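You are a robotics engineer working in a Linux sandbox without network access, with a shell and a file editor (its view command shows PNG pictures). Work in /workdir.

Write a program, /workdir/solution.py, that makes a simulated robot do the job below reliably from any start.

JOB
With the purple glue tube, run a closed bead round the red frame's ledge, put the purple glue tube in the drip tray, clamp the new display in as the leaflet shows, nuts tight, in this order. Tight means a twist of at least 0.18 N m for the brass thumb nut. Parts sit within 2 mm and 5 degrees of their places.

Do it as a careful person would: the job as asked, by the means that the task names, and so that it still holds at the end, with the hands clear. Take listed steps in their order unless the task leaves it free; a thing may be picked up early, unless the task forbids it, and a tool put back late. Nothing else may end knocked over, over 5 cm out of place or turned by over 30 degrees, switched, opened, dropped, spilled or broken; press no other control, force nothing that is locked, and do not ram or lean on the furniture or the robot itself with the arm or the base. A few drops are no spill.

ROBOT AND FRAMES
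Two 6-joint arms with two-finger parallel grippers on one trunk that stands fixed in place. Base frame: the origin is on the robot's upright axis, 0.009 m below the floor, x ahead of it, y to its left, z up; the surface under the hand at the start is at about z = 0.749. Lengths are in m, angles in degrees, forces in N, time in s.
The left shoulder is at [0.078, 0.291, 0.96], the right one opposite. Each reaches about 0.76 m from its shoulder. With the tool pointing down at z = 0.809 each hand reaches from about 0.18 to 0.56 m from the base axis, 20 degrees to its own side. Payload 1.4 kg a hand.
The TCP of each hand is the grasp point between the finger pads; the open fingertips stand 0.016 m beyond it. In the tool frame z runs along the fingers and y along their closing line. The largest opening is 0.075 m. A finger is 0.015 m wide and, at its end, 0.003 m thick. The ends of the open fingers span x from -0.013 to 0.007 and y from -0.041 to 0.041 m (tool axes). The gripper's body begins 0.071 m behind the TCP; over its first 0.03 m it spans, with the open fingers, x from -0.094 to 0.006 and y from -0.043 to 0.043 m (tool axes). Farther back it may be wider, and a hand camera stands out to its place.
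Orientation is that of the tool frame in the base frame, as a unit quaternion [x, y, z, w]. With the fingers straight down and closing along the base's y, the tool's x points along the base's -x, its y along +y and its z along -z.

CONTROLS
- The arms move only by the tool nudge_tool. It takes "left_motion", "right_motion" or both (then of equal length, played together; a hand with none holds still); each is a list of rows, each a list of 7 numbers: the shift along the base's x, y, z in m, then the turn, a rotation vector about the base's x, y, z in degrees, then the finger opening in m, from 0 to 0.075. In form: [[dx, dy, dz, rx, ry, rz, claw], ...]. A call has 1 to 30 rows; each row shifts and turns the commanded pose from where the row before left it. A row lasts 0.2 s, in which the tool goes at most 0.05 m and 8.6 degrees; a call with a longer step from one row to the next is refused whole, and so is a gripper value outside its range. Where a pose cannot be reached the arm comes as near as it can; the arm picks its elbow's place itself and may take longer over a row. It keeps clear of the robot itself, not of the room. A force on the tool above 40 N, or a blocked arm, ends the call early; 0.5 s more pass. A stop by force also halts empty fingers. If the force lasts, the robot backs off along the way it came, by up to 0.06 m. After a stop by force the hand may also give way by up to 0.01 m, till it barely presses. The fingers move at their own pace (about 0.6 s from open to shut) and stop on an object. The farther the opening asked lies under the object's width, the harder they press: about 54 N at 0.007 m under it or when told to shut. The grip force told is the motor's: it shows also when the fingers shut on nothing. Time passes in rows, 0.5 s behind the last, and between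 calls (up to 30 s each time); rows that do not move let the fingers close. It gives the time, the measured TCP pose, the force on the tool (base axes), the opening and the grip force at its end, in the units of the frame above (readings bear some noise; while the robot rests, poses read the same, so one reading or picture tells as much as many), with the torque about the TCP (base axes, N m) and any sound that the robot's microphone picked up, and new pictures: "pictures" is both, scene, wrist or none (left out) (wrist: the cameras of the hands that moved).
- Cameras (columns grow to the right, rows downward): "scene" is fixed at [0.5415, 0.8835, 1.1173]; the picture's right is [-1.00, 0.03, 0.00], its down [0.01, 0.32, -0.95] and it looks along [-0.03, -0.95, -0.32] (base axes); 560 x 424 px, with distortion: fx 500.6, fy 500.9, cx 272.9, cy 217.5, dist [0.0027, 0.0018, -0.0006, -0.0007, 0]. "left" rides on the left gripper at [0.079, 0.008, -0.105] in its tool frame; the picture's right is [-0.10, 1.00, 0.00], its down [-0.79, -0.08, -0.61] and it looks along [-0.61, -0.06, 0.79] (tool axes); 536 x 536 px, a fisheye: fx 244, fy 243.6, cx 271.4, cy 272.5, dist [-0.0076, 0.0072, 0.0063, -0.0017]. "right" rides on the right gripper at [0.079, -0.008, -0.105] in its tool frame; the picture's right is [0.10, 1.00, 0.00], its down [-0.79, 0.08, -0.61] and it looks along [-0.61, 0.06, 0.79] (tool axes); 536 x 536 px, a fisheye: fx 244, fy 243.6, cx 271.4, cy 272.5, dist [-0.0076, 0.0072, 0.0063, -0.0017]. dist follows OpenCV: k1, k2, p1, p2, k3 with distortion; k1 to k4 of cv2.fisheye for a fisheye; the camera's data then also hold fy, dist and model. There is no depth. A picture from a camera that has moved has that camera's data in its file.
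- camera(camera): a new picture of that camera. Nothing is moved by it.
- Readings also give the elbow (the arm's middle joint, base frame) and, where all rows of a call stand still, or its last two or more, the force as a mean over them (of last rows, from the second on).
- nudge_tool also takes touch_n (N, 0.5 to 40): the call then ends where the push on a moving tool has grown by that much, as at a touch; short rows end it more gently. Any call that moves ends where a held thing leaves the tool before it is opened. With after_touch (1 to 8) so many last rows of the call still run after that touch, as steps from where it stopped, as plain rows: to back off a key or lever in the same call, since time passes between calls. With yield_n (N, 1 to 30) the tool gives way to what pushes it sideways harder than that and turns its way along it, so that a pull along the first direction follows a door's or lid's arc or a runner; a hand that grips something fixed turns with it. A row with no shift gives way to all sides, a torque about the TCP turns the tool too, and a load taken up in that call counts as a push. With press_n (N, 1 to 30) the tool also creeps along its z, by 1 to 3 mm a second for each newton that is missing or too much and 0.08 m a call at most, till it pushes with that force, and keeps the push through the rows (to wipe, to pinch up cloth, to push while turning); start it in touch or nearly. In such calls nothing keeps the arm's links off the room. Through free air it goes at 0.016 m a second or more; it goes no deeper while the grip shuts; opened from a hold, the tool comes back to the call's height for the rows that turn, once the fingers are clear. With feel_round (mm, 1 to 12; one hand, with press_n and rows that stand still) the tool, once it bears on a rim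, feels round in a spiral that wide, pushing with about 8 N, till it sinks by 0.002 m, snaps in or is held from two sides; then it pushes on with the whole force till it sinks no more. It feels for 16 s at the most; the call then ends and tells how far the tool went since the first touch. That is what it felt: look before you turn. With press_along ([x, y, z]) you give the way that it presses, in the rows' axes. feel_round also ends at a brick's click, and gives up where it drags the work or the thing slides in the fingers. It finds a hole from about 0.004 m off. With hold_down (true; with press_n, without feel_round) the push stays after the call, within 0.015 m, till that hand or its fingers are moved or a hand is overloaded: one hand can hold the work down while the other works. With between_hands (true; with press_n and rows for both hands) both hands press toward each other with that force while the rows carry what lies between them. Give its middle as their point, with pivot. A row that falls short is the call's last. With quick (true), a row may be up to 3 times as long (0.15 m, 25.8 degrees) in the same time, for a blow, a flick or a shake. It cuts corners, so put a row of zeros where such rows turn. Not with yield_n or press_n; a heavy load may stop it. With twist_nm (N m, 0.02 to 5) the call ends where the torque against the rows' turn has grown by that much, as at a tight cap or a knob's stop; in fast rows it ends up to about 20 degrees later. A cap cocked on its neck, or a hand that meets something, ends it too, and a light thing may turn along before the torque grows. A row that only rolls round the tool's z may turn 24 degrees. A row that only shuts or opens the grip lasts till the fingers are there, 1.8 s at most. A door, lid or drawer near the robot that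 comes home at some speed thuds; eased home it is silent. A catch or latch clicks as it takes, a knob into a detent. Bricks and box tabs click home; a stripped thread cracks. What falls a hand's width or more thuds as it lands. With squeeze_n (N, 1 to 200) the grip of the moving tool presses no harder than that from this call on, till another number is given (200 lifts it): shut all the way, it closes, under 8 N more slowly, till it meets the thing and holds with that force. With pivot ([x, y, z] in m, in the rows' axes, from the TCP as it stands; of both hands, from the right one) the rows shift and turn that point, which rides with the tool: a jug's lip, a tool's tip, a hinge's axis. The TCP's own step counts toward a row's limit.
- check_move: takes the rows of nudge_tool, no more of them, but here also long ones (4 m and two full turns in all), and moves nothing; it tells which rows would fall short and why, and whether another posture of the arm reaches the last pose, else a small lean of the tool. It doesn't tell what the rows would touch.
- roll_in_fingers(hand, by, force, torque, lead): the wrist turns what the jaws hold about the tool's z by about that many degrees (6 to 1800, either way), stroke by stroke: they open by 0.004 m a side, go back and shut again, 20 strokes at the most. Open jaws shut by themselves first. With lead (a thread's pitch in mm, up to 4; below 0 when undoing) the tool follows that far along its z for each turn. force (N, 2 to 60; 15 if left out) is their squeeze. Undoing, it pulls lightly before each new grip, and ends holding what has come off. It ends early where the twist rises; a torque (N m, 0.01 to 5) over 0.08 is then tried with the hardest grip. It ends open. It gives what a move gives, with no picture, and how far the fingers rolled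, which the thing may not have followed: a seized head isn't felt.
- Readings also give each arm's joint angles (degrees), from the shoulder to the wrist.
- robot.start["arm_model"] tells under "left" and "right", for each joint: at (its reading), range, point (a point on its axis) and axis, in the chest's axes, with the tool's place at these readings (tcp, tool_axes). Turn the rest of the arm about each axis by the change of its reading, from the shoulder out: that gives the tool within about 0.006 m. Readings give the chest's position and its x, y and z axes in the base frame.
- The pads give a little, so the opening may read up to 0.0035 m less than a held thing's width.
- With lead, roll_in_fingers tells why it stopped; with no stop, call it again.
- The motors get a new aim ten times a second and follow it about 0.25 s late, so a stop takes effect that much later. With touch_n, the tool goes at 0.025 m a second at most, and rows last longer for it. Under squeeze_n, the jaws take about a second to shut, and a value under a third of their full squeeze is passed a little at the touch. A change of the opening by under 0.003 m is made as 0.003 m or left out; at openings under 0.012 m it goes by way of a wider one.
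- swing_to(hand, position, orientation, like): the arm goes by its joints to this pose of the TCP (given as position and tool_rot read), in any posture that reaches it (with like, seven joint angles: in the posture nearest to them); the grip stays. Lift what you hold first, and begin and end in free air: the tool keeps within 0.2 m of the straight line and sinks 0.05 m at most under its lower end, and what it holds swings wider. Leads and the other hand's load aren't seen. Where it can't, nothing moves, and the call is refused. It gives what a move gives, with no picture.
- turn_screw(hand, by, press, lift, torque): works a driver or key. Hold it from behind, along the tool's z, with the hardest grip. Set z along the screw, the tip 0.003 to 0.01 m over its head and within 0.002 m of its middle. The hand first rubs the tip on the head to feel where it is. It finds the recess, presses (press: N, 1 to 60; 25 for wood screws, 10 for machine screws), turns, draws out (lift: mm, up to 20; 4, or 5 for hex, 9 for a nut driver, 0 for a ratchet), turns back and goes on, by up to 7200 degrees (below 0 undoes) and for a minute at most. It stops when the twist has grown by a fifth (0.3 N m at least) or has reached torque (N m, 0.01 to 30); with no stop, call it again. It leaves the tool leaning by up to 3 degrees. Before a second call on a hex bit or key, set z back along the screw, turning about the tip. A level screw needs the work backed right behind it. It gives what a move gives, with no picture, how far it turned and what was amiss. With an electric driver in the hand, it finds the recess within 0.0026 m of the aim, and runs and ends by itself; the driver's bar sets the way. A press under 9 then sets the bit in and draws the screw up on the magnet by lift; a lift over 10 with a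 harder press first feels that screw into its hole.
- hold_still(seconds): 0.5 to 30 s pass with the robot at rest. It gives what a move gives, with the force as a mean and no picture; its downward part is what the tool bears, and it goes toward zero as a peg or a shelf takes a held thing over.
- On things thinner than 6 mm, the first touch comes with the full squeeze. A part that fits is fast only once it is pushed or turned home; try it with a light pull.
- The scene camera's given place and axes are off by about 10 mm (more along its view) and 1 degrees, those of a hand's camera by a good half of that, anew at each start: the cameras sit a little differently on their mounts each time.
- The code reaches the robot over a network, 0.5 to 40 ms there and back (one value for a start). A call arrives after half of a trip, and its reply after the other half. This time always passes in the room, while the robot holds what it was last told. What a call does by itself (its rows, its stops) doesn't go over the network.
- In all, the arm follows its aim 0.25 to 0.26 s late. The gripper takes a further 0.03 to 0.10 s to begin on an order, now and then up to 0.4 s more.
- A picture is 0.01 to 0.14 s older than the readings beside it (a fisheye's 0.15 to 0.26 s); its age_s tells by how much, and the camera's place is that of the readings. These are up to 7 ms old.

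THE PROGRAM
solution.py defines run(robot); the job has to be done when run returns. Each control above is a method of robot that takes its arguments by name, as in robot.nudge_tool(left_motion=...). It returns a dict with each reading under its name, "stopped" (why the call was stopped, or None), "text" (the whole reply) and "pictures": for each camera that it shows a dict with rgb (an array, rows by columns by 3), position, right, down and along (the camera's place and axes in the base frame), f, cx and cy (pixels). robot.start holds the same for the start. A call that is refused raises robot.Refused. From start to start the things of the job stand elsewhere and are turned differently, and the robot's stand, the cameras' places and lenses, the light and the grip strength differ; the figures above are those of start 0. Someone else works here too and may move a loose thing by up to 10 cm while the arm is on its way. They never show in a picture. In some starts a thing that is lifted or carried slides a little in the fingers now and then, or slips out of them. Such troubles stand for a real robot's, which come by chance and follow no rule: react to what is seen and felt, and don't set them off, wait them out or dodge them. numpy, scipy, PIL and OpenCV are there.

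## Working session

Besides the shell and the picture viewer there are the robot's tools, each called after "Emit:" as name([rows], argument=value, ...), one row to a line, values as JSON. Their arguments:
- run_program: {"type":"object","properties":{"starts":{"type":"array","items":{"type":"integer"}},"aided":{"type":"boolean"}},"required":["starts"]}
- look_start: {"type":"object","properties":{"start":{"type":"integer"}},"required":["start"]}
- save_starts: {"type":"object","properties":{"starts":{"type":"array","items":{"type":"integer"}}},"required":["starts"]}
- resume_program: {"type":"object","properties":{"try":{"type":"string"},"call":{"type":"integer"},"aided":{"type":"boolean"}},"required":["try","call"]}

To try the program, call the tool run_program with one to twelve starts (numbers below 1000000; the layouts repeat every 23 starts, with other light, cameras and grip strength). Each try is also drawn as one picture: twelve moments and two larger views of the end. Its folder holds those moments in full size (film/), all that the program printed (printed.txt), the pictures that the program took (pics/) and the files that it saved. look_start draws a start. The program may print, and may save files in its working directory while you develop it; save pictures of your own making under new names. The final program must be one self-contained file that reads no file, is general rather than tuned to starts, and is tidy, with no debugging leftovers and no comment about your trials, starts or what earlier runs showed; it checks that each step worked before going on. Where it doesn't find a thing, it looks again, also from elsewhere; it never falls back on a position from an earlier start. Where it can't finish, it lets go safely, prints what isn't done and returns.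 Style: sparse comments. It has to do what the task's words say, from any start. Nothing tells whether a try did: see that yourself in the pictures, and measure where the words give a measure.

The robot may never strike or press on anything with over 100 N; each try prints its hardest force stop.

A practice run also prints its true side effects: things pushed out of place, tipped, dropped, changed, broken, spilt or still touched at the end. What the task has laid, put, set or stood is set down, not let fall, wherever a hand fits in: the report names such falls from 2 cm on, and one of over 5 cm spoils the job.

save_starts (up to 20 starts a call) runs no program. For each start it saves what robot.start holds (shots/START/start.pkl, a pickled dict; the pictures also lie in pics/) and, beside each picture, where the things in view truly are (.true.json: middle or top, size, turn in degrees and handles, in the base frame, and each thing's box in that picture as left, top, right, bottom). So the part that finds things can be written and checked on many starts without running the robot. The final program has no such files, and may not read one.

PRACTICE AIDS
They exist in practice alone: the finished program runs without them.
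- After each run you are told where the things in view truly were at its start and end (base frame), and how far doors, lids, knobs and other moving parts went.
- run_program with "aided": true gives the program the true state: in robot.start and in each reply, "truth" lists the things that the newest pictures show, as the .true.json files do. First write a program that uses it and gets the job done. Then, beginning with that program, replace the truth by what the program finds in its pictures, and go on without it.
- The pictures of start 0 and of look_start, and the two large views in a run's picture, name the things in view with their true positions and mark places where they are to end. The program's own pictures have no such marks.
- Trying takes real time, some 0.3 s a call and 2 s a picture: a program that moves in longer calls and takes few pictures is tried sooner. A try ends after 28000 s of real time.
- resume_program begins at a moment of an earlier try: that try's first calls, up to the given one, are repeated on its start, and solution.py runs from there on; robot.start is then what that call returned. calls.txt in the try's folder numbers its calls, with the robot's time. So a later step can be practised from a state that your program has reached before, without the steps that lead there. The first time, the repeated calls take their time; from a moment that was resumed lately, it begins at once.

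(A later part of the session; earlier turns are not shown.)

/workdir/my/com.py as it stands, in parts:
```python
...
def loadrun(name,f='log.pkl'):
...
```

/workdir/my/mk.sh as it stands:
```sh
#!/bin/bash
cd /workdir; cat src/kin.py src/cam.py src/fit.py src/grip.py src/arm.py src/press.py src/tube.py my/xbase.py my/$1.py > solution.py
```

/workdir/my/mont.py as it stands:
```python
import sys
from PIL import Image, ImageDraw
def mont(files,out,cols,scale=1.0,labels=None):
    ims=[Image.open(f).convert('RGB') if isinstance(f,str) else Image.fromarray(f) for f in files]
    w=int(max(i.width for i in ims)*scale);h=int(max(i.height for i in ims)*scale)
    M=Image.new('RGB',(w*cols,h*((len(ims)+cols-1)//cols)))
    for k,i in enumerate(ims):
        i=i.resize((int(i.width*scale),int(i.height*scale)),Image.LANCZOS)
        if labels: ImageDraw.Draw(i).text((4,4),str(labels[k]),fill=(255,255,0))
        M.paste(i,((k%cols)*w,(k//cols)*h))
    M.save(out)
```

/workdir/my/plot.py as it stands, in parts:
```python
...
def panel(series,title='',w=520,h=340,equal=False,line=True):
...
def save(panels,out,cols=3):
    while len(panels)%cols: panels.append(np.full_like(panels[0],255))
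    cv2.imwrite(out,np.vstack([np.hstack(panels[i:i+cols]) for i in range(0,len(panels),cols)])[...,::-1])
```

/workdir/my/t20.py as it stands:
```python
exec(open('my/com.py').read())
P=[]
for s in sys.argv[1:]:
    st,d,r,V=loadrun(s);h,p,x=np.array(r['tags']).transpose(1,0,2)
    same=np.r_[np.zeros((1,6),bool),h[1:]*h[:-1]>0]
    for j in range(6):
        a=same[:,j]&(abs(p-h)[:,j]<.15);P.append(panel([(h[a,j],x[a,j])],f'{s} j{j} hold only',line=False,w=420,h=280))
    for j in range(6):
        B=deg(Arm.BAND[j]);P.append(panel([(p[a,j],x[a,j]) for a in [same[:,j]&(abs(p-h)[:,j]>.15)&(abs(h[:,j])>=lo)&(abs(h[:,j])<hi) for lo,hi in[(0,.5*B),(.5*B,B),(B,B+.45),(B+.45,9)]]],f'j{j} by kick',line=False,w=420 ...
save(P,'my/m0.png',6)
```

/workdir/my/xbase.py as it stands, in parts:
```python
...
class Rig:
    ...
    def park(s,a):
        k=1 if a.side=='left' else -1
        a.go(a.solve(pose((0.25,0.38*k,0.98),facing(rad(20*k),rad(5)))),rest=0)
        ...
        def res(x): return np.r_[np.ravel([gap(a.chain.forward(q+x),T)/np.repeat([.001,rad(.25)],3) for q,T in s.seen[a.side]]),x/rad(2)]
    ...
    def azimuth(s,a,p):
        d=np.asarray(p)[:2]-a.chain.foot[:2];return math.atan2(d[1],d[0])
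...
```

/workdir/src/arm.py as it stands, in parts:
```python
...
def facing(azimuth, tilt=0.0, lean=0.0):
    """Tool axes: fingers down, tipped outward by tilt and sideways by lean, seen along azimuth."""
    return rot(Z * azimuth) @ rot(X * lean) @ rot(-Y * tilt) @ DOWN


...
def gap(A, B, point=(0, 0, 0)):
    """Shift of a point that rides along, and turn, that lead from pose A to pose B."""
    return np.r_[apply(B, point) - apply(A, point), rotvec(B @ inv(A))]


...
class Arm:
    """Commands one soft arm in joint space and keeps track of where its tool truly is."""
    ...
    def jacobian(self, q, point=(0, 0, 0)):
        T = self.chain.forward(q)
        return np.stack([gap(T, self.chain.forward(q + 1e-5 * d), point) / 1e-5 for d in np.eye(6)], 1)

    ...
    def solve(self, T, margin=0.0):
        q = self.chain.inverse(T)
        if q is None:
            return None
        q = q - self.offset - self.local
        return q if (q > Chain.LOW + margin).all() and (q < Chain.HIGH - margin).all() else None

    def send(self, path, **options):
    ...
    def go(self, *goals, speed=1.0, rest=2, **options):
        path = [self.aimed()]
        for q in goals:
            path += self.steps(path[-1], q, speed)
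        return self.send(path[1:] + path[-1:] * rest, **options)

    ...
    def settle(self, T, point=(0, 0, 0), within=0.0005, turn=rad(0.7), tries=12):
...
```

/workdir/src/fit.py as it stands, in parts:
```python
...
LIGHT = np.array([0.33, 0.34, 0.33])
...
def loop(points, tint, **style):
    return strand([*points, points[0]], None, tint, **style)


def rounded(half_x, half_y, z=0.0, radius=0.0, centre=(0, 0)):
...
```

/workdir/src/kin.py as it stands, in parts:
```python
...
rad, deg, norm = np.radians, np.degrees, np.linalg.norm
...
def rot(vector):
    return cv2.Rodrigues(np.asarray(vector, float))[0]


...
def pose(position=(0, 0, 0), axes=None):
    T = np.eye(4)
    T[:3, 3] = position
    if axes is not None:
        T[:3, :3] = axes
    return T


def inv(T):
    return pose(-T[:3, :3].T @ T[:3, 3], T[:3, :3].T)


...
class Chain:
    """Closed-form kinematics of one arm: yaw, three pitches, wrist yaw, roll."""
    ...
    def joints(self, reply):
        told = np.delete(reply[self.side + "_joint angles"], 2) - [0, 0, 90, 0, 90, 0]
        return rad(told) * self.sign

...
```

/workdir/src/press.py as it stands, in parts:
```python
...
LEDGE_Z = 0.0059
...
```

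Emit:
run_program(starts=[3,8], aided=true)

```text
start 3: the program ran to its end; ended at 298 s after 262 calls; force stops 0; side effects: none; picture: runs/015_start3/film.png
truly, at the start (base frame, m): purple glue tube middle [0.665, 0.082, 0.837], turned -24.0 degrees; red frame middle [0.531, 0.088, 0.763], turned -177.0 degrees; drip top [0.713, 0.29, 0.752], turned -96.0 degrees; new display middle [0.428, 0.31, 0.761], turned -168.0 degrees; rubber press pad middle [0.531, 0.332, 0.765], turned -78.0 degrees; clear press plate middle [0.692, -0.13, 0.774], turned -16.0 degrees; brass thumb nut middle [0.407, 0.129, 0.755], turned -9.0 degrees; brass thumb nut middle [0.407, -0.213, 0.755], turned -142.0 degrees; brass thumb nut middle [0.426, -0.004, 0.755], turned 71.0 degrees; brass thumb nut middle [0.418, -0.307, 0.755], turned -141.0 degrees; cleaning caddy middle [0.465, -0.46, 0.765], turned -87.0 degrees; display rest middle [0.477, 0.321, 0.754], turned -78.0 degrees; yellow lens brush middle [0.575, -0.456, 0.8], turned -87.0 degrees; teal mister middle [0.582, -0.375, 0.802], turned -87.0 degrees; orange squeegee middle [0.588, -0.53, 0.779], turned -67.0 degrees; glue stand middle [0.665, 0.082, 0.779], turned -114.0 degrees
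truly, at the end (base frame, m): purple glue tube middle [0.665, 0.082, 0.837], turned -24.0 degrees; red frame middle [0.531, 0.088, 0.763], turned -177.0 degrees; drip top [0.713, 0.29, 0.752], turned -96.0 degrees; new display middle [0.428, 0.31, 0.761], turned -168.0 degrees; rubber press pad middle [0.531, 0.332, 0.765], turned -78.0 degrees; clear press plate middle [0.692, -0.13, 0.774], turned -16.0 degrees; brass thumb nut middle [0.407, 0.129, 0.755], turned -9.0 degrees; brass thumb nut middle [0.407, -0.213, 0.755], turned -142.0 degrees; brass thumb nut middle [0.426, -0.004, 0.755], turned 71.0 degrees; brass thumb nut middle [0.418, -0.307, 0.755], turned -141.0 degrees; display rest middle [0.477, 0.321, 0.754], turned -78.0 degrees; cleaning caddy middle [0.465, -0.46, 0.765], turned -87.0 degrees; glue stand middle [0.665, 0.082, 0.779], turned -114.0 degrees; yellow lens brush middle [0.575, -0.456, 0.8], turned -87.0 degrees; teal mister middle [0.582, -0.375, 0.802], turned -87.0 degrees; drip tray middle [0.713, 0.29, 0.757], turned -96.0 degrees

start 8: the program ran to its end; ended at 295 s after 262 calls; force stops 0; side effects: none; picture: runs/015_start8/film.png
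truly, at the start (base frame, m): purple glue tube middle [0.709, 0.163, 0.825], turned -28.0 degrees; red frame middle [0.528, 0.149, 0.751], turned -177.0 degrees; drip top [0.698, 0.374, 0.739], turned -83.0 degrees; new display middle [0.449, 0.401, 0.749], turned 175.0 degrees; rubber press pad middle [0.553, 0.391, 0.752], turned -95.0 degrees; clear press plate middle [0.685, -0.05, 0.761], turned -176.0 degrees; brass thumb nut middle [0.384, 0.22, 0.742], turned -153.0 degrees; brass thumb nut middle [0.54, -0.134, 0.748], turned -44.0 degrees; brass thumb nut middle [0.453, 0.055, 0.742], turned -116.0 degrees; brass thumb nut middle [0.524, -0.243, 0.742], turned 36.0 degrees; cleaning caddy middle [0.466, -0.4, 0.752], turned -87.0 degrees; display rest middle [0.499, 0.396, 0.742], turned -95.0 degrees; yellow lens brush middle [0.576, -0.394, 0.788], turned -87.0 degrees; teal mister middle [0.582, -0.313, 0.79], turned -87.0 degrees; orange squeegee middle [0.59, -0.468, 0.766], turned -67.0 degrees; red dust blower middle [0.685, -0.378, 0.794], turned -87.0 degrees
truly, at the end (base frame, m): purple glue tube middle [0.709, 0.163, 0.825], turned -28.0 degrees; red frame middle [0.528, 0.149, 0.751], turned -177.0 degrees; drip top [0.698, 0.374, 0.739], turned -83.0 degrees; new display middle [0.449, 0.401, 0.749], turned 175.0 degrees; rubber press pad middle [0.553, 0.391, 0.752], turned -95.0 degrees; clear press plate middle [0.685, -0.05, 0.761], turned -176.0 degrees; brass thumb nut middle [0.384, 0.22, 0.742], turned -153.0 degrees; brass thumb nut middle [0.54, -0.134, 0.748], turned -44.0 degrees; brass thumb nut middle [0.453, 0.055, 0.742], turned -116.0 degrees; brass thumb nut middle [0.524, -0.243, 0.742], turned 36.0 degrees; cleaning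 caddy middle [0.466, -0.4, 0.752], turned -87.0 degrees; clamp rest middle [0.532, -0.078, 0.742], turned -86.0 degrees; yellow lens brush middle [0.576, -0.394, 0.788], turned -87.0 degrees; teal mister middle [0.582, -0.313, 0.79], turned -87.0 degrees; orange squeegee middle [0.59, -0.468, 0.766], turned -67.0 degrees; glue stand middle [0.709, 0.163, 0.766], turned -118.0 degrees
```

```bash
cd /workdir && python my/t20.py 015_start3 015_start8
```

```text
(no output)
```

View /workdir/my/m0.png

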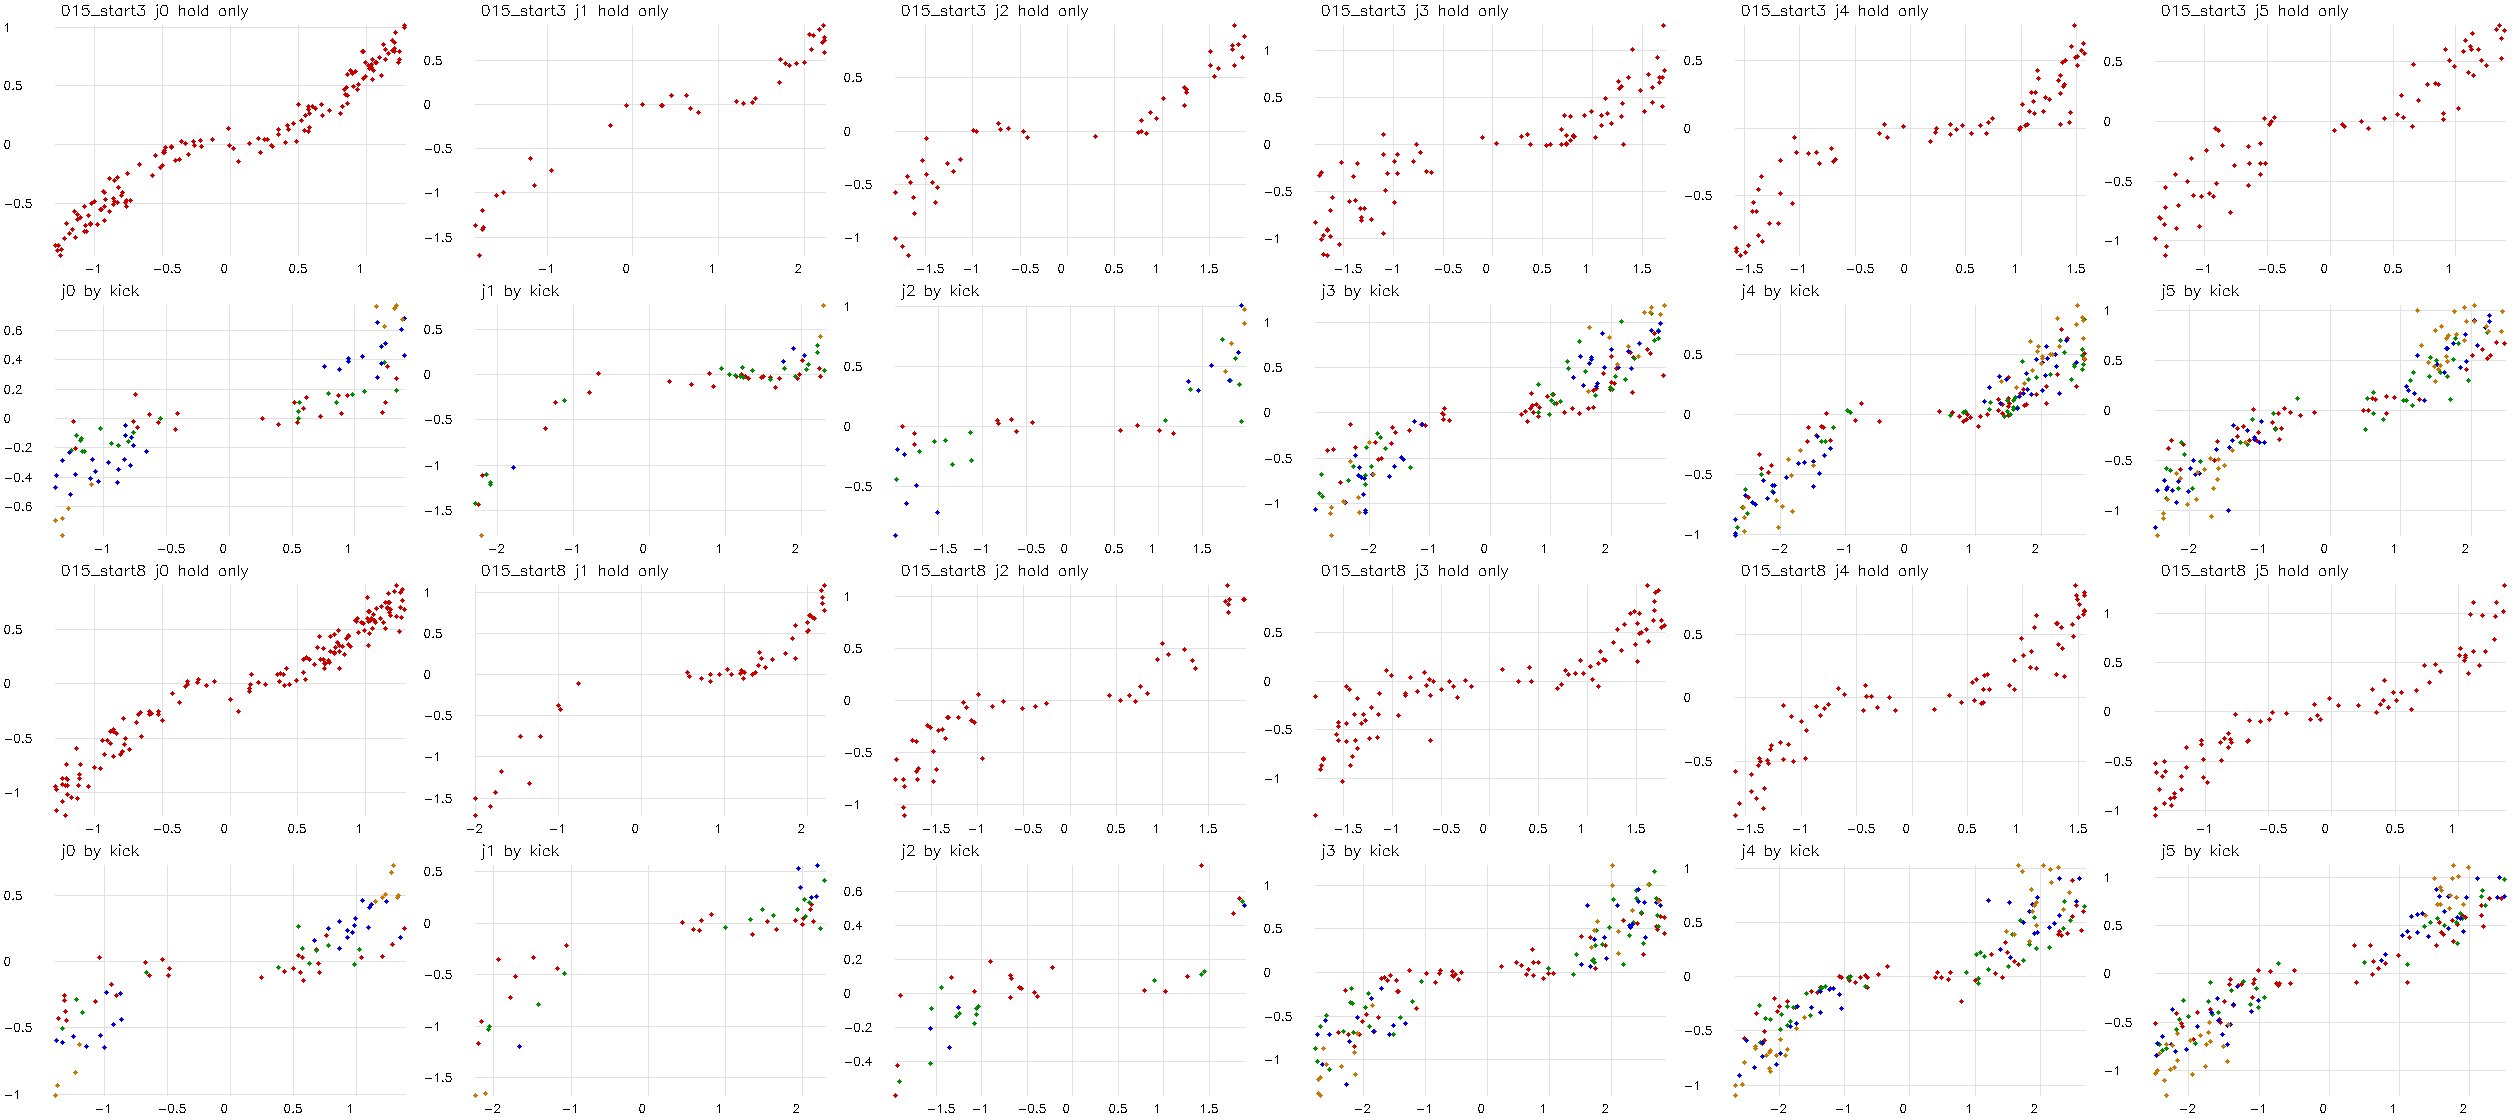

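```bash
cd /workdir && cat > my/t21.py <<'E'
exec(open('my/com.py').read())
P=[]
for s in sys.argv[1:]:
    st,d,r,V=loadrun(s);h,p,x=np.array(r['tags']).transpose(1,0,2);c=Chain('left',st)
    Q=np.array([deg(c.joints(l[2])) for l in d['left']['log'][-260:]]);k=np.arange(260)
    for j in (0,3,4,5):
        B=deg(Arm.BAND[j]);a=(abs(p-h)[:,j]<.4)&(abs(h[:,j])>B+.15);lag=(h-x)[:,j]
        P.append(panel([(k[b],abs(lag[b])) for b in(a&(h[:,j]>0),a&(h[:,j]<0))],f'j{j} lag/time',w=560,h=250))
        P.append(panel([(Q[b,j],abs(lag[b])) for b in(a&(h[:,j]>0),a&(h[:,j]<0))],f'j{j} lag/q',line=False,w=560,h=250))
        P.append(panel([(k,Q[:,j])],f'j{j} q',w=560,h=250))
save(P,'my/m0.png',3)
E
python my/t21.py 015_start3
```

```text
(no output)
```

View /workdir/my/m0.png

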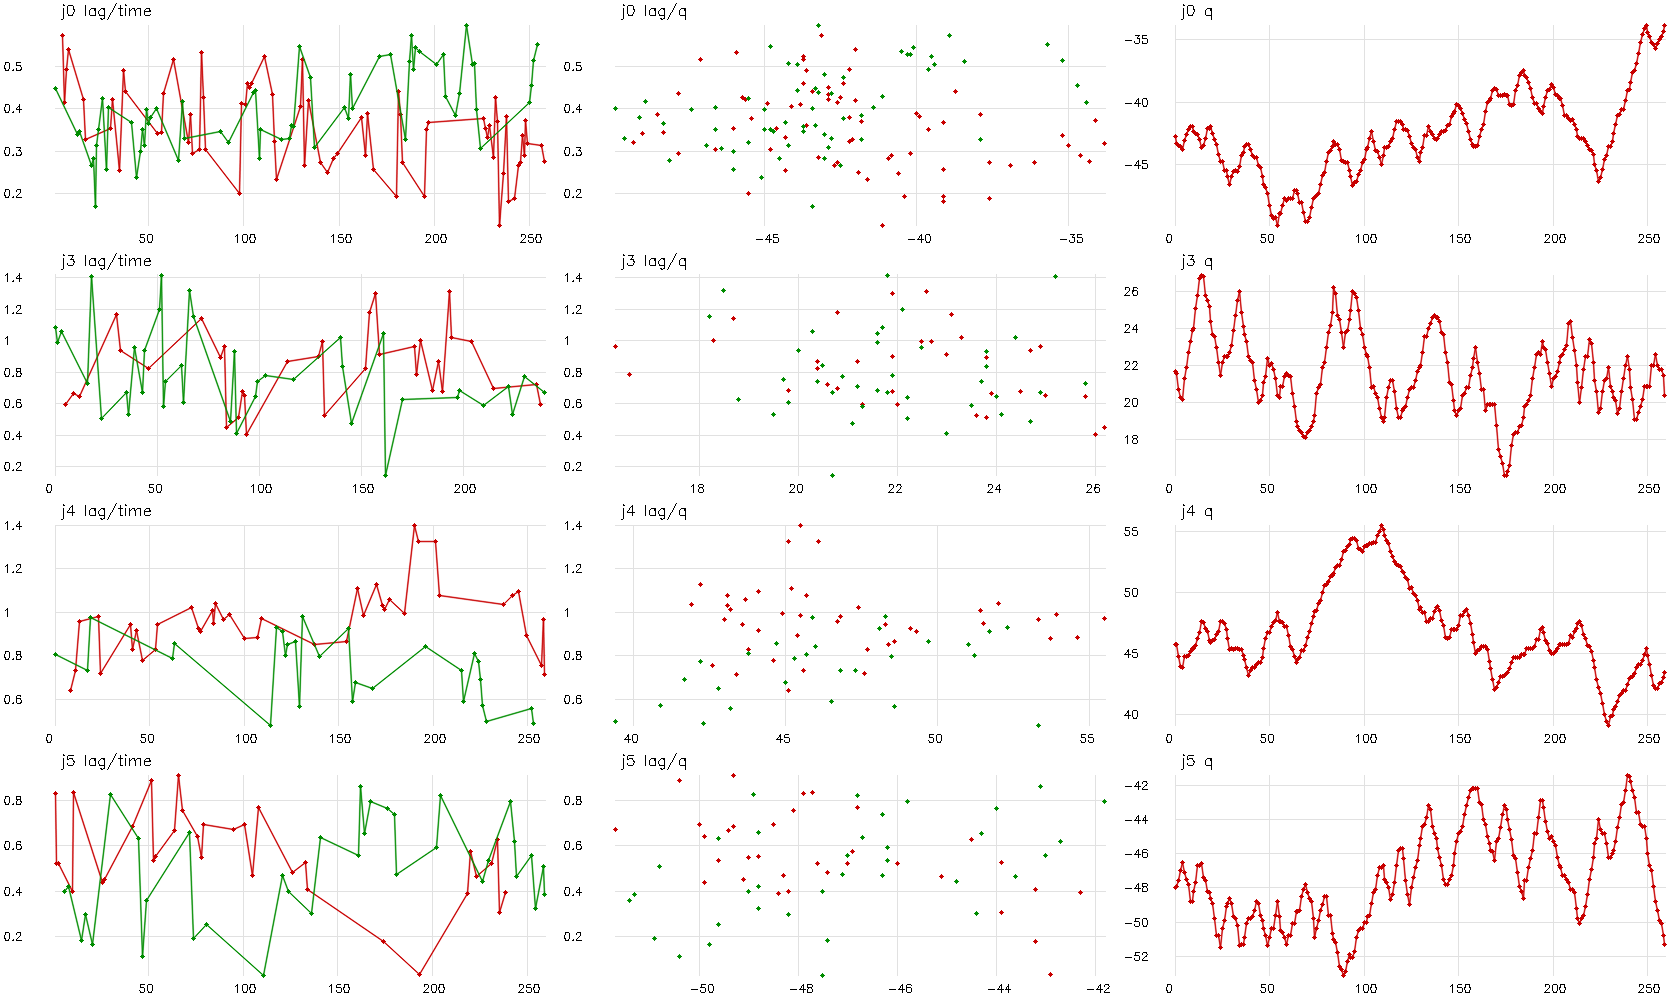

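```bash
cd /workdir && cat > my/t22.py <<'E'
exec(open('my/com.py').read())
P=[]
for s in sys.argv[1:]:
    st,d,r,V=loadrun(s);h,p,x=np.array(r['tags']).transpose(1,0,2);c=Chain('left',st);A=Arm.__new__(Arm);A.chain=c
    O=[l[2] for l in d['left']['log'][-260:]]
    Q=np.array([c.joints(o) for o in O]);k=np.arange(260)
    tau=np.array([-A.jacobian(q).T@np.r_[o.get('left_mean force',o['left_contact_force']),o['left_moment']] for q,o in zip(Q,O)])
    print('mean' ,'left_mean force' in O[0])
    lag=h-x;C=np.array([deg(l[0][-1]) for l in d['left']['log'][-261:]]);dC=np.diff(C,axis=0)
    for j in range(6):
        B=deg(Arm.BAND[j]);a=(abs(p-h)[:,j]<.4)&(abs(h[:,j])>B+.15)
        P.append(panel([(lag[~a,j],tau[~a,j]),(lag[a,j],tau[a,j])],f'j{j} tau/lag',line=False,w=420,h=300))
        M=np.c_[np.sign(h[:,j]),k*0+1,k/260,dC][a];co=np.linalg.lstsq(M,lag[a,j],rcond=None)[0];res=lag[a,j]-M@co
        fr=np.linspace(10,800,4000);pw=[abs((res*np.exp(1j*f*Q[a,j])).mean())*2 for f in fr];pw2=[abs((res*M[:,0]*np.exp(1j*f*Q[a,j])).mean())*2 for f in fr]
        print(j,a.sum(),co,res.std().round(3),'cog',fr[np.argmax(pw)].round(),np.max(pw).round(2),'fric',fr[np.argmax(pw2)].round(),np.max(pw2).round(2))
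save(P,'my/m0.png',4)
E
python my/t22.py 015_start3 015_start8
```

```text
mean False
0 133 [ 0.38  0.07 -0.18  0.01  0.01 -0.01  0.01 -0.01 -0.  ] 0.078 cog 37.0 0.03 fric 90.0 0.03
1 33 [ 0.89  0.34  0.3  -0.05 -0.   -0.01 -0.    0.    0.04] 0.107 cog 593.0 0.08 fric 621.0 0.08
2 44 [ 0.8   0.13 -0.2   0.01 -0.04  0.12 -0.01 -0.03  0.06] 0.168 cog 295.0 0.11 fric 28.0 0.13
3 73 [ 0.72 -0.13  0.36  0.07  0.03  0.01  0.06  0.04 -0.06] 0.226 cog 187.0 0.11 fric 430.0 0.1
4 70 [ 0.78 -0.01  0.24 -0.05 -0.03  0.01  0.02  0.08 -0.02] 0.125 cog 553.0 0.06 fric 362.0 0.06
5 68 [ 0.47  0.17 -0.26 -0.07  0.03  0.01 -0.05  0.    0.03] 0.179 cog 121.0 0.09 fric 668.0 0.08
mean False
0 153 [ 0.37  0.03  0.12  0.    0.01  0.03 -0.    0.01 -0.02] 0.104 cog 87.0 0.04 fric 170.0 0.03
1 29 [ 0.95  0.55 -0.07  0.1  -0.08 -0.06  0.03 -0.05  0.03] 0.088 cog 649.0 0.07 fric 167.0 0.06
2 37 [ 0.98  0.02 -0.2  -0.04 -0.01 -0.06  0.03 -0.04  0.05] 0.175 cog 80.0 0.12 fric 80.0 0.1
3 74 [ 0.94  0.09 -0.11  0.06 -0.08 -0.01 -0.01  0.    0.04] 0.214 cog 512.0 0.1 fric 451.0 0.12
4 78 [ 0.68  0.12 -0.29  0.    0.02 -0.05 -0.02  0.09 -0.04] 0.144 cog 333.0 0.05 fric 629.0 0.06
5 74 [ 0.38 -0.04 -0.03 -0.01  0.02 -0.02 -0.01  0.02  0.08] 0.162 cog 395.0 0.09 fric 588.0 0.08
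```

View /workdir/my/m0.png

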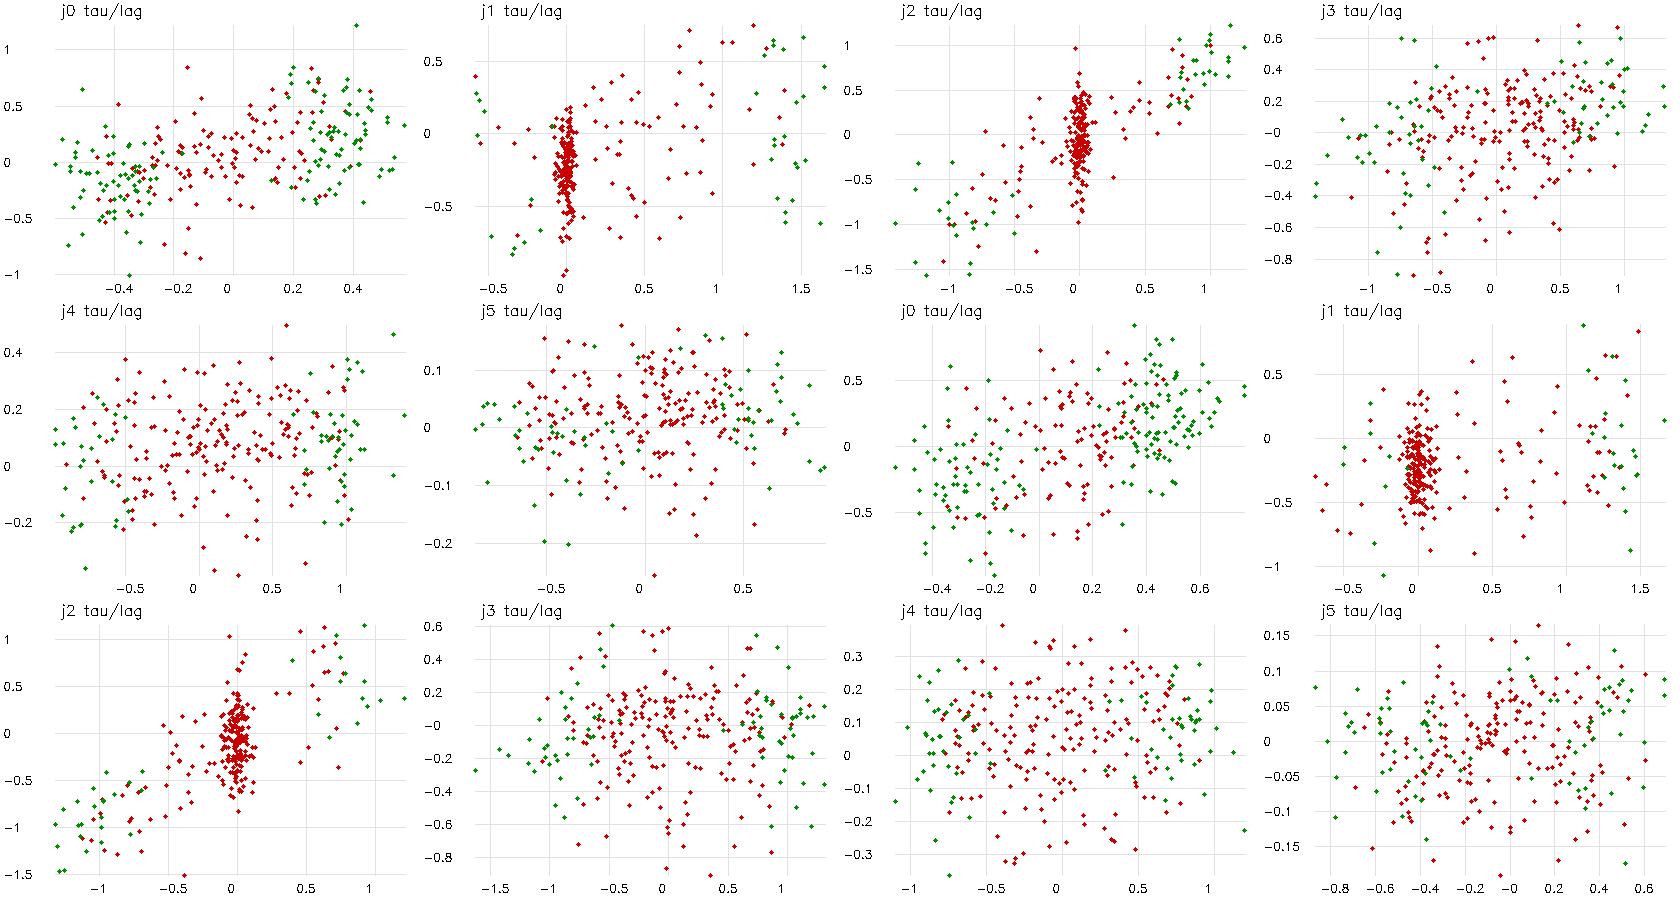

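```bash
cd /workdir && cat > my/e10.py <<'E'
FROM=None
def main(g,a,b,robot):
    rng=np.random.default_rng(1);g.park(b);g.tags=[]
    q=a.solve(pose((0.42,0.10,0.93),facing(rad(20),rad(55))));a.go(q,rest=4)
    for k in range(200):
        way=(-1)**k*np.array([1,1,-1,1,1,1])
        r=q+way*(a.BAND+rad(.6 if k<50 else rng.uniform(.4,.9,6)))
        if k<130: a.send([r]*3)
        else: a.send([r+way*rad(.5),r-way*rad(.3),r,r])
        g.tags.append((deg(r-a.q),deg(r),way))
E
my/mk.sh e10
cat > my/t23.py <<'E'
exec(open('my/com.py').read())
st,d,r,V=loadrun(sys.argv[1]);lag,cmd,way=np.array(r['tags']).transpose(1,0,2);k=np.arange(len(lag))
save([panel([(k[i::2],lag[i::2,j]-lag[2+i:50:2,j].mean()) for i in(0,1)],f'j{j}',w=800,h=260) for j in range(6)],'my/m0.png',2)
for a,b in[(4,50),(52,130),(132,200)]:
    e=lag[a:b].copy();e[::2]-=e[::2].mean(0);e[1::2]-=e[1::2].mean(0);e=e-ndimage.gaussian_filter1d(e,6,axis=0);print(e.std(0));print(np.corrcoef(e.T))
E
```

```text
(no output)
```

Emit:
run_program(starts=[3], aided=true)

```text
start 3: the program crashed; ended at 215 s after 181 calls; force stops 0; side effects: none; picture: runs/016_start3/film.png
truly, at the start (base frame, m): purple glue tube middle [0.665, 0.082, 0.837], turned -24.0 degrees; red frame middle [0.531, 0.088, 0.763], turned -177.0 degrees; drip top [0.713, 0.29, 0.752], turned -96.0 degrees; new display middle [0.428, 0.31, 0.761], turned -168.0 degrees; rubber press pad middle [0.531, 0.332, 0.765], turned -78.0 degrees; clear press plate middle [0.692, -0.13, 0.774], turned -16.0 degrees; brass thumb nut middle [0.407, 0.129, 0.755], turned -9.0 degrees; brass thumb nut middle [0.407, -0.213, 0.755], turned -142.0 degrees; brass thumb nut middle [0.426, -0.004, 0.755], turned 71.0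 degrees; brass thumb nut middle [0.418, -0.307, 0.755], turned -141.0 degrees; cleaning caddy middle [0.465, -0.46, 0.765], turned -87.0 degrees; display rest middle [0.477, 0.321, 0.754], turned -78.0 degrees; yellow lens brush middle [0.575, -0.456, 0.8], turned -87.0 degrees; teal mister middle [0.582, -0.375, 0.802], turned -87.0 degrees; orange squeegee middle [0.588, -0.53, 0.779], turned -67.0 degrees; glue stand middle [0.665, 0.082, 0.779], turned -114.0 degrees
truly, at the end (base frame, m): purple glue tube middle [0.665, 0.082, 0.837], turned -24.0 degrees; red frame middle [0.531, 0.088, 0.763], turned -177.0 degrees; drip top [0.713, 0.29, 0.752], turned -96.0 degrees; new display middle [0.428, 0.31, 0.761], turned -168.0 degrees; rubber press pad middle [0.531, 0.332, 0.765], turned -78.0 degrees; clear press plate middle [0.692, -0.13, 0.774], turned -16.0 degrees; brass thumb nut middle [0.407, 0.129, 0.755], turned -9.0 degrees; brass thumb nut middle [0.407, -0.213, 0.755], turned -142.0 degrees; brass thumb nut middle [0.426, -0.004, 0.755], turned 71.0 degrees; brass thumb nut middle [0.418, -0.307, 0.755], turned -141.0 degrees; display rest middle [0.477, 0.321, 0.754], turned -78.0 degrees; glue stand middle [0.665, 0.082, 0.779], turned -114.0 degrees; cleaning caddy middle [0.465, -0.46, 0.765], turned -87.0 degrees; clamp rest middle [0.557, -0.146, 0.754], turned -87.0 degrees; yellow lens brush middle [0.575, -0.456, 0.8], turned -87.0 degrees; teal mister middle [0.582, -0.375, 0.802], turned -87.0 degrees
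Traceback (most recent call last):
  File "solution.py", line 613, in run
    try: main(g,g.L,g.R,robot)
         ~~~~^^^^^^^^^^^^^^^^^
  File "solution.py", line 623, in main
    else: a.send([r+way*rad(.5),r-way*rad(.3),r,r])
          ~~~~~~^^^^^^^^^^^^^^^^^^^^^^^^^^^^^^^^^^^
  File "solution.py", line 433, in send
    self.note(self.robot.nudge_tool(**{self.side + "_motion": rows}, **options))
              ~~~~~~~~~~~~~~~~~~~~~^^^^^^^^^^^^^^^^^^^^^^^^^^^^^^^^^^^^^^^^^^^^
Refused: row 1 steps farther than a row can; nothing moved
```

```bash
cd /workdir && python my/t23.py 016_start3
```

```text
[0.09 0.1  0.16 0.23 0.15 0.15]
[[ 1.   -0.16  0.1  -0.08 -0.72  0.4 ]
 [-0.16  1.   -0.67  0.27  0.21 -0.01]
 [ 0.1  -0.67  1.   -0.76 -0.03  0.3 ]
 [-0.08  0.27 -0.76  1.   -0.1  -0.64]
 [-0.72  0.21 -0.03 -0.1   1.   -0.21]
 [ 0.4  -0.01  0.3  -0.64 -0.21  1.  ]]
[0.09 0.13 0.17 0.24 0.14 0.16]
[[ 1.   -0.31  0.05 -0.15 -0.79  0.39]
 [-0.31  1.   -0.58  0.28  0.3  -0.33]
 [ 0.05 -0.58  1.   -0.82  0.03  0.47]
 [-0.15  0.28 -0.82  1.   -0.   -0.67]
 [-0.79  0.3   0.03 -0.    1.   -0.35]
 [ 0.39 -0.33  0.47 -0.67 -0.35  1.  ]]
[0.06 0.09 0.14 0.19 0.1  0.13]
[[ 1.   -0.1   0.12 -0.27 -0.51  0.36]
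 [-0.1   1.   -0.52  0.21  0.27 -0.1 ]
 [ 0.12 -0.52  1.   -0.75 -0.28  0.32]
 [-0.27  0.21 -0.75  1.    0.31 -0.59]
 [-0.51  0.27 -0.28  0.31  1.   -0.44]
 [ 0.36 -0.1   0.32 -0.59 -0.44  1.  ]]
```

View /workdir/my/m0.png

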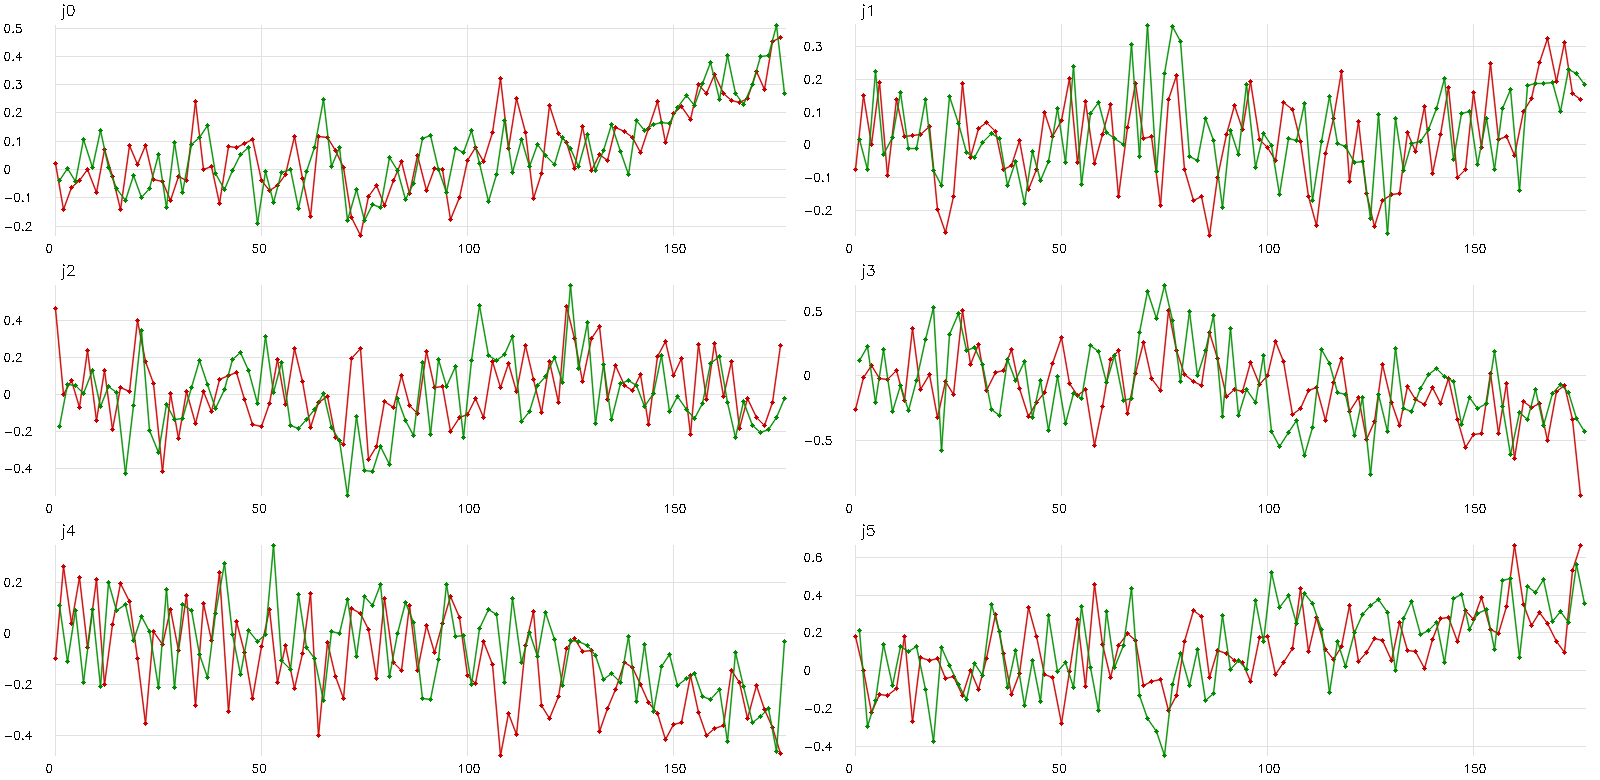

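```bash
cd /workdir && cat >> my/t23.py <<'E'
A=Arm.__new__(Arm);A.chain=Chain('left',st);J=A.jacobian(rad(cmd.mean(0)))
print('lags',lag[0:130:2].mean(0),lag[1:130:2].mean(0))
e=lag.copy();e[::2]-=e[0:50:2].mean(0);e[1::2]-=e[1:50:2].mean(0);c=rad(e)@J.T*np.repeat([1000,57.3],3)
print('cart',c[4:130].std(0),c[150:].mean(0),(c-ndimage.gaussian_filter1d(c,6,axis=0))[132:].std(0))
E
python my/t23.py 016_start3 | tail -2
cat > my/e11.py <<'E'
FROM=None
def main(g,a,b,robot):
    g.park(b);g.tags=[]
    G=inv(pose((0,0,.095),facing(0,rad(55))));tip=G[:3,3];az=g.azimuth(a,g.press[:3,3])
    for lap,(yaw,ds,rows,per) in enumerate([(0,.0033,2,1),(0,.0033,2,1),(45,.0033,2,1),(0,.002,1,5)]):
        S=loop(rounded(.0322,.0741,LEDGE_Z+.02,.005),LIGHT,spacing=ds)
        Ts=[g.press@pose(p,rot(-Y*p[0]*3.2)@rot(Z*(az+rad(yaw))))@inv(G) for p in S['at']];Q=[a.solve(T) for T in Ts]
        if lap==0: lag=rad([[.4,.8,.55,.8,.75,.45],[-.4,-1,-1.2,-.8,-.75,-.45]])
        a.go(Q[-1]);a.settle(Ts[-1],tip)
        J=np.arange(6)
        for k in range(0,len(Q)-per+1,per):
            path=[];q=a.q
            for i in range(k,k+per):
                ch=Q[i]-q;side=(ch<0).astype(int);mid=lag.mean(0);w=np.clip(abs(ch)/rad(.12),0,1)
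                path.append(Q[i]+mid+(lag[side,J]-mid)*w);q=Q[i]
            q0=a.q;a.send(path+path[-1:]*(rows-1))
            lag[side,J]+=.2*(Q[i]-a.q)*(w>.99)
            e=g.press[:3,:3].T@gap(Ts[i],a.tool,tip)[:3]*1000
            g.tags.append((lap,i,e@S['along'][i],e@S['out'][i],e[2],*deg(Q[i]-a.q),*deg(lag).ravel(),*deg(Q[i]-q0)))
E
my/mk.sh e11
cat > my/t24.py <<'E'
exec(open('my/com.py').read())
P=[]
for s in sys.argv[1:]:
    st,d,r,V=loadrun(s);D=np.array(r['tags'])
    for lap in np.unique(D[:,0]):
        A=D[D[:,0]==lap];print(s,lap,'rms',np.sqrt((A[:,2:5]**2).mean(0)),'max',abs(A[:,2:5]).max(0),'joint',A[:,5:11].std(0),A[-1,11:23])
        P.append(panel([(A[:,1],A[:,k]) for k in(3,4)],f'{s} lap{lap} lateral(red) z(green)',w=800,h=220))
save(P,'my/m0.png',2)
E
```

```text
lags [ 0.38  0.98 -1.25  0.71  1.07  0.65] [-0.32 -1.11  0.89 -1.12 -0.86 -0.38]
cart [0.46 0.56 0.65 0.12 0.13 0.11] [ 1.43  0.81 -0.7  -0.03  0.13 -0.04] [0.4  0.42 0.59 0.11 0.09 0.1 ]
```

Emit:
run_program(starts=[3], aided=true)

```text
start 3: the program ran to its end; ended at 455 s after 447 calls; force stops 0; side effects: none; picture: runs/017_start3/film.png
truly, at the start (base frame, m): purple glue tube middle [0.665, 0.082, 0.837], turned -24.0 degrees; red frame middle [0.531, 0.088, 0.763], turned -177.0 degrees; drip top [0.713, 0.29, 0.752], turned -96.0 degrees; new display middle [0.428, 0.31, 0.761], turned -168.0 degrees; rubber press pad middle [0.531, 0.332, 0.765], turned -78.0 degrees; clear press plate middle [0.692, -0.13, 0.774], turned -16.0 degrees; brass thumb nut middle [0.407, 0.129, 0.755], turned -9.0 degrees; brass thumb nut middle [0.407, -0.213, 0.755], turned -142.0 degrees; brass thumb nut middle [0.426, -0.004, 0.755], turned 71.0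 degrees; brass thumb nut middle [0.418, -0.307, 0.755], turned -141.0 degrees; cleaning caddy middle [0.465, -0.46, 0.765], turned -87.0 degrees; display rest middle [0.477, 0.321, 0.754], turned -78.0 degrees; yellow lens brush middle [0.575, -0.456, 0.8], turned -87.0 degrees; teal mister middle [0.582, -0.375, 0.802], turned -87.0 degrees; orange squeegee middle [0.588, -0.53, 0.779], turned -67.0 degrees; glue stand middle [0.665, 0.082, 0.779], turned -114.0 degrees
truly, at the end (base frame, m): purple glue tube middle [0.665, 0.082, 0.837], turned -24.0 degrees; red frame middle [0.531, 0.088, 0.763], turned -177.0 degrees; drip top [0.713, 0.29, 0.752], turned -96.0 degrees; new display middle [0.428, 0.31, 0.761], turned -168.0 degrees; rubber press pad middle [0.531, 0.332, 0.765], turned -78.0 degrees; clear press plate middle [0.692, -0.13, 0.774], turned -16.0 degrees; brass thumb nut middle [0.407, 0.129, 0.755], turned -9.0 degrees; brass thumb nut middle [0.407, -0.213, 0.755], turned -142.0 degrees; brass thumb nut middle [0.426, -0.004, 0.755], turned 71.0 degrees; brass thumb nut middle [0.418, -0.307, 0.755], turned -141.0 degrees; glue stand middle [0.665, 0.082, 0.779], turned -114.0 degrees; display rest middle [0.477, 0.321, 0.754], turned -78.0 degrees; drip tray middle [0.713, 0.29, 0.757], turned -96.0 degrees; clamp rest middle [0.557, -0.146, 0.754], turned -87.0 degrees; cleaning caddy middle [0.465, -0.46, 0.765], turned -87.0 degrees; leaflet middle [0.897, 0.154, 0.88], turned -89.0 degrees
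```

```bash
cd /workdir && python my/t24.py 017_start3
```

```text
017_start3 0.0 rms [0.83 0.83 1.03] max [2.79 2.67 3.59] joint [0.09 0.12 0.15 0.23 0.15 0.13] [ 0.43  1.21  0.86  0.99  0.73  0.55 -0.41 -1.49 -1.25 -1.11 -0.67 -0.48]
017_start3 1.0 rms [0.89 0.96 1.13] max [2.46 3.   3.08] joint [0.1  0.1  0.19 0.22 0.17 0.11] [ 0.58  1.25  1.08  0.96  0.52  0.58 -0.25 -1.59 -1.09 -1.27 -0.75 -0.29]
017_start3 2.0 rms [0.73 0.74 0.95] max [2.42 2.73 3.07] joint [0.07 0.14 0.24 0.29 0.13 0.16] [ 0.57  1.2   0.84  0.75  0.97  0.56 -0.36 -1.61 -1.12 -1.   -0.88 -0.55]
017_start3 3.0 rms [1.13 1.39 1.69] max [3.69 4.15 4.6 ] joint [0.1  0.15 0.19 0.24 0.2  0.13] [ 0.71  1.16  0.75  1.49  0.6   0.62 -0.24 -1.73 -1.73 -1.   -0.89 -0.42]
```

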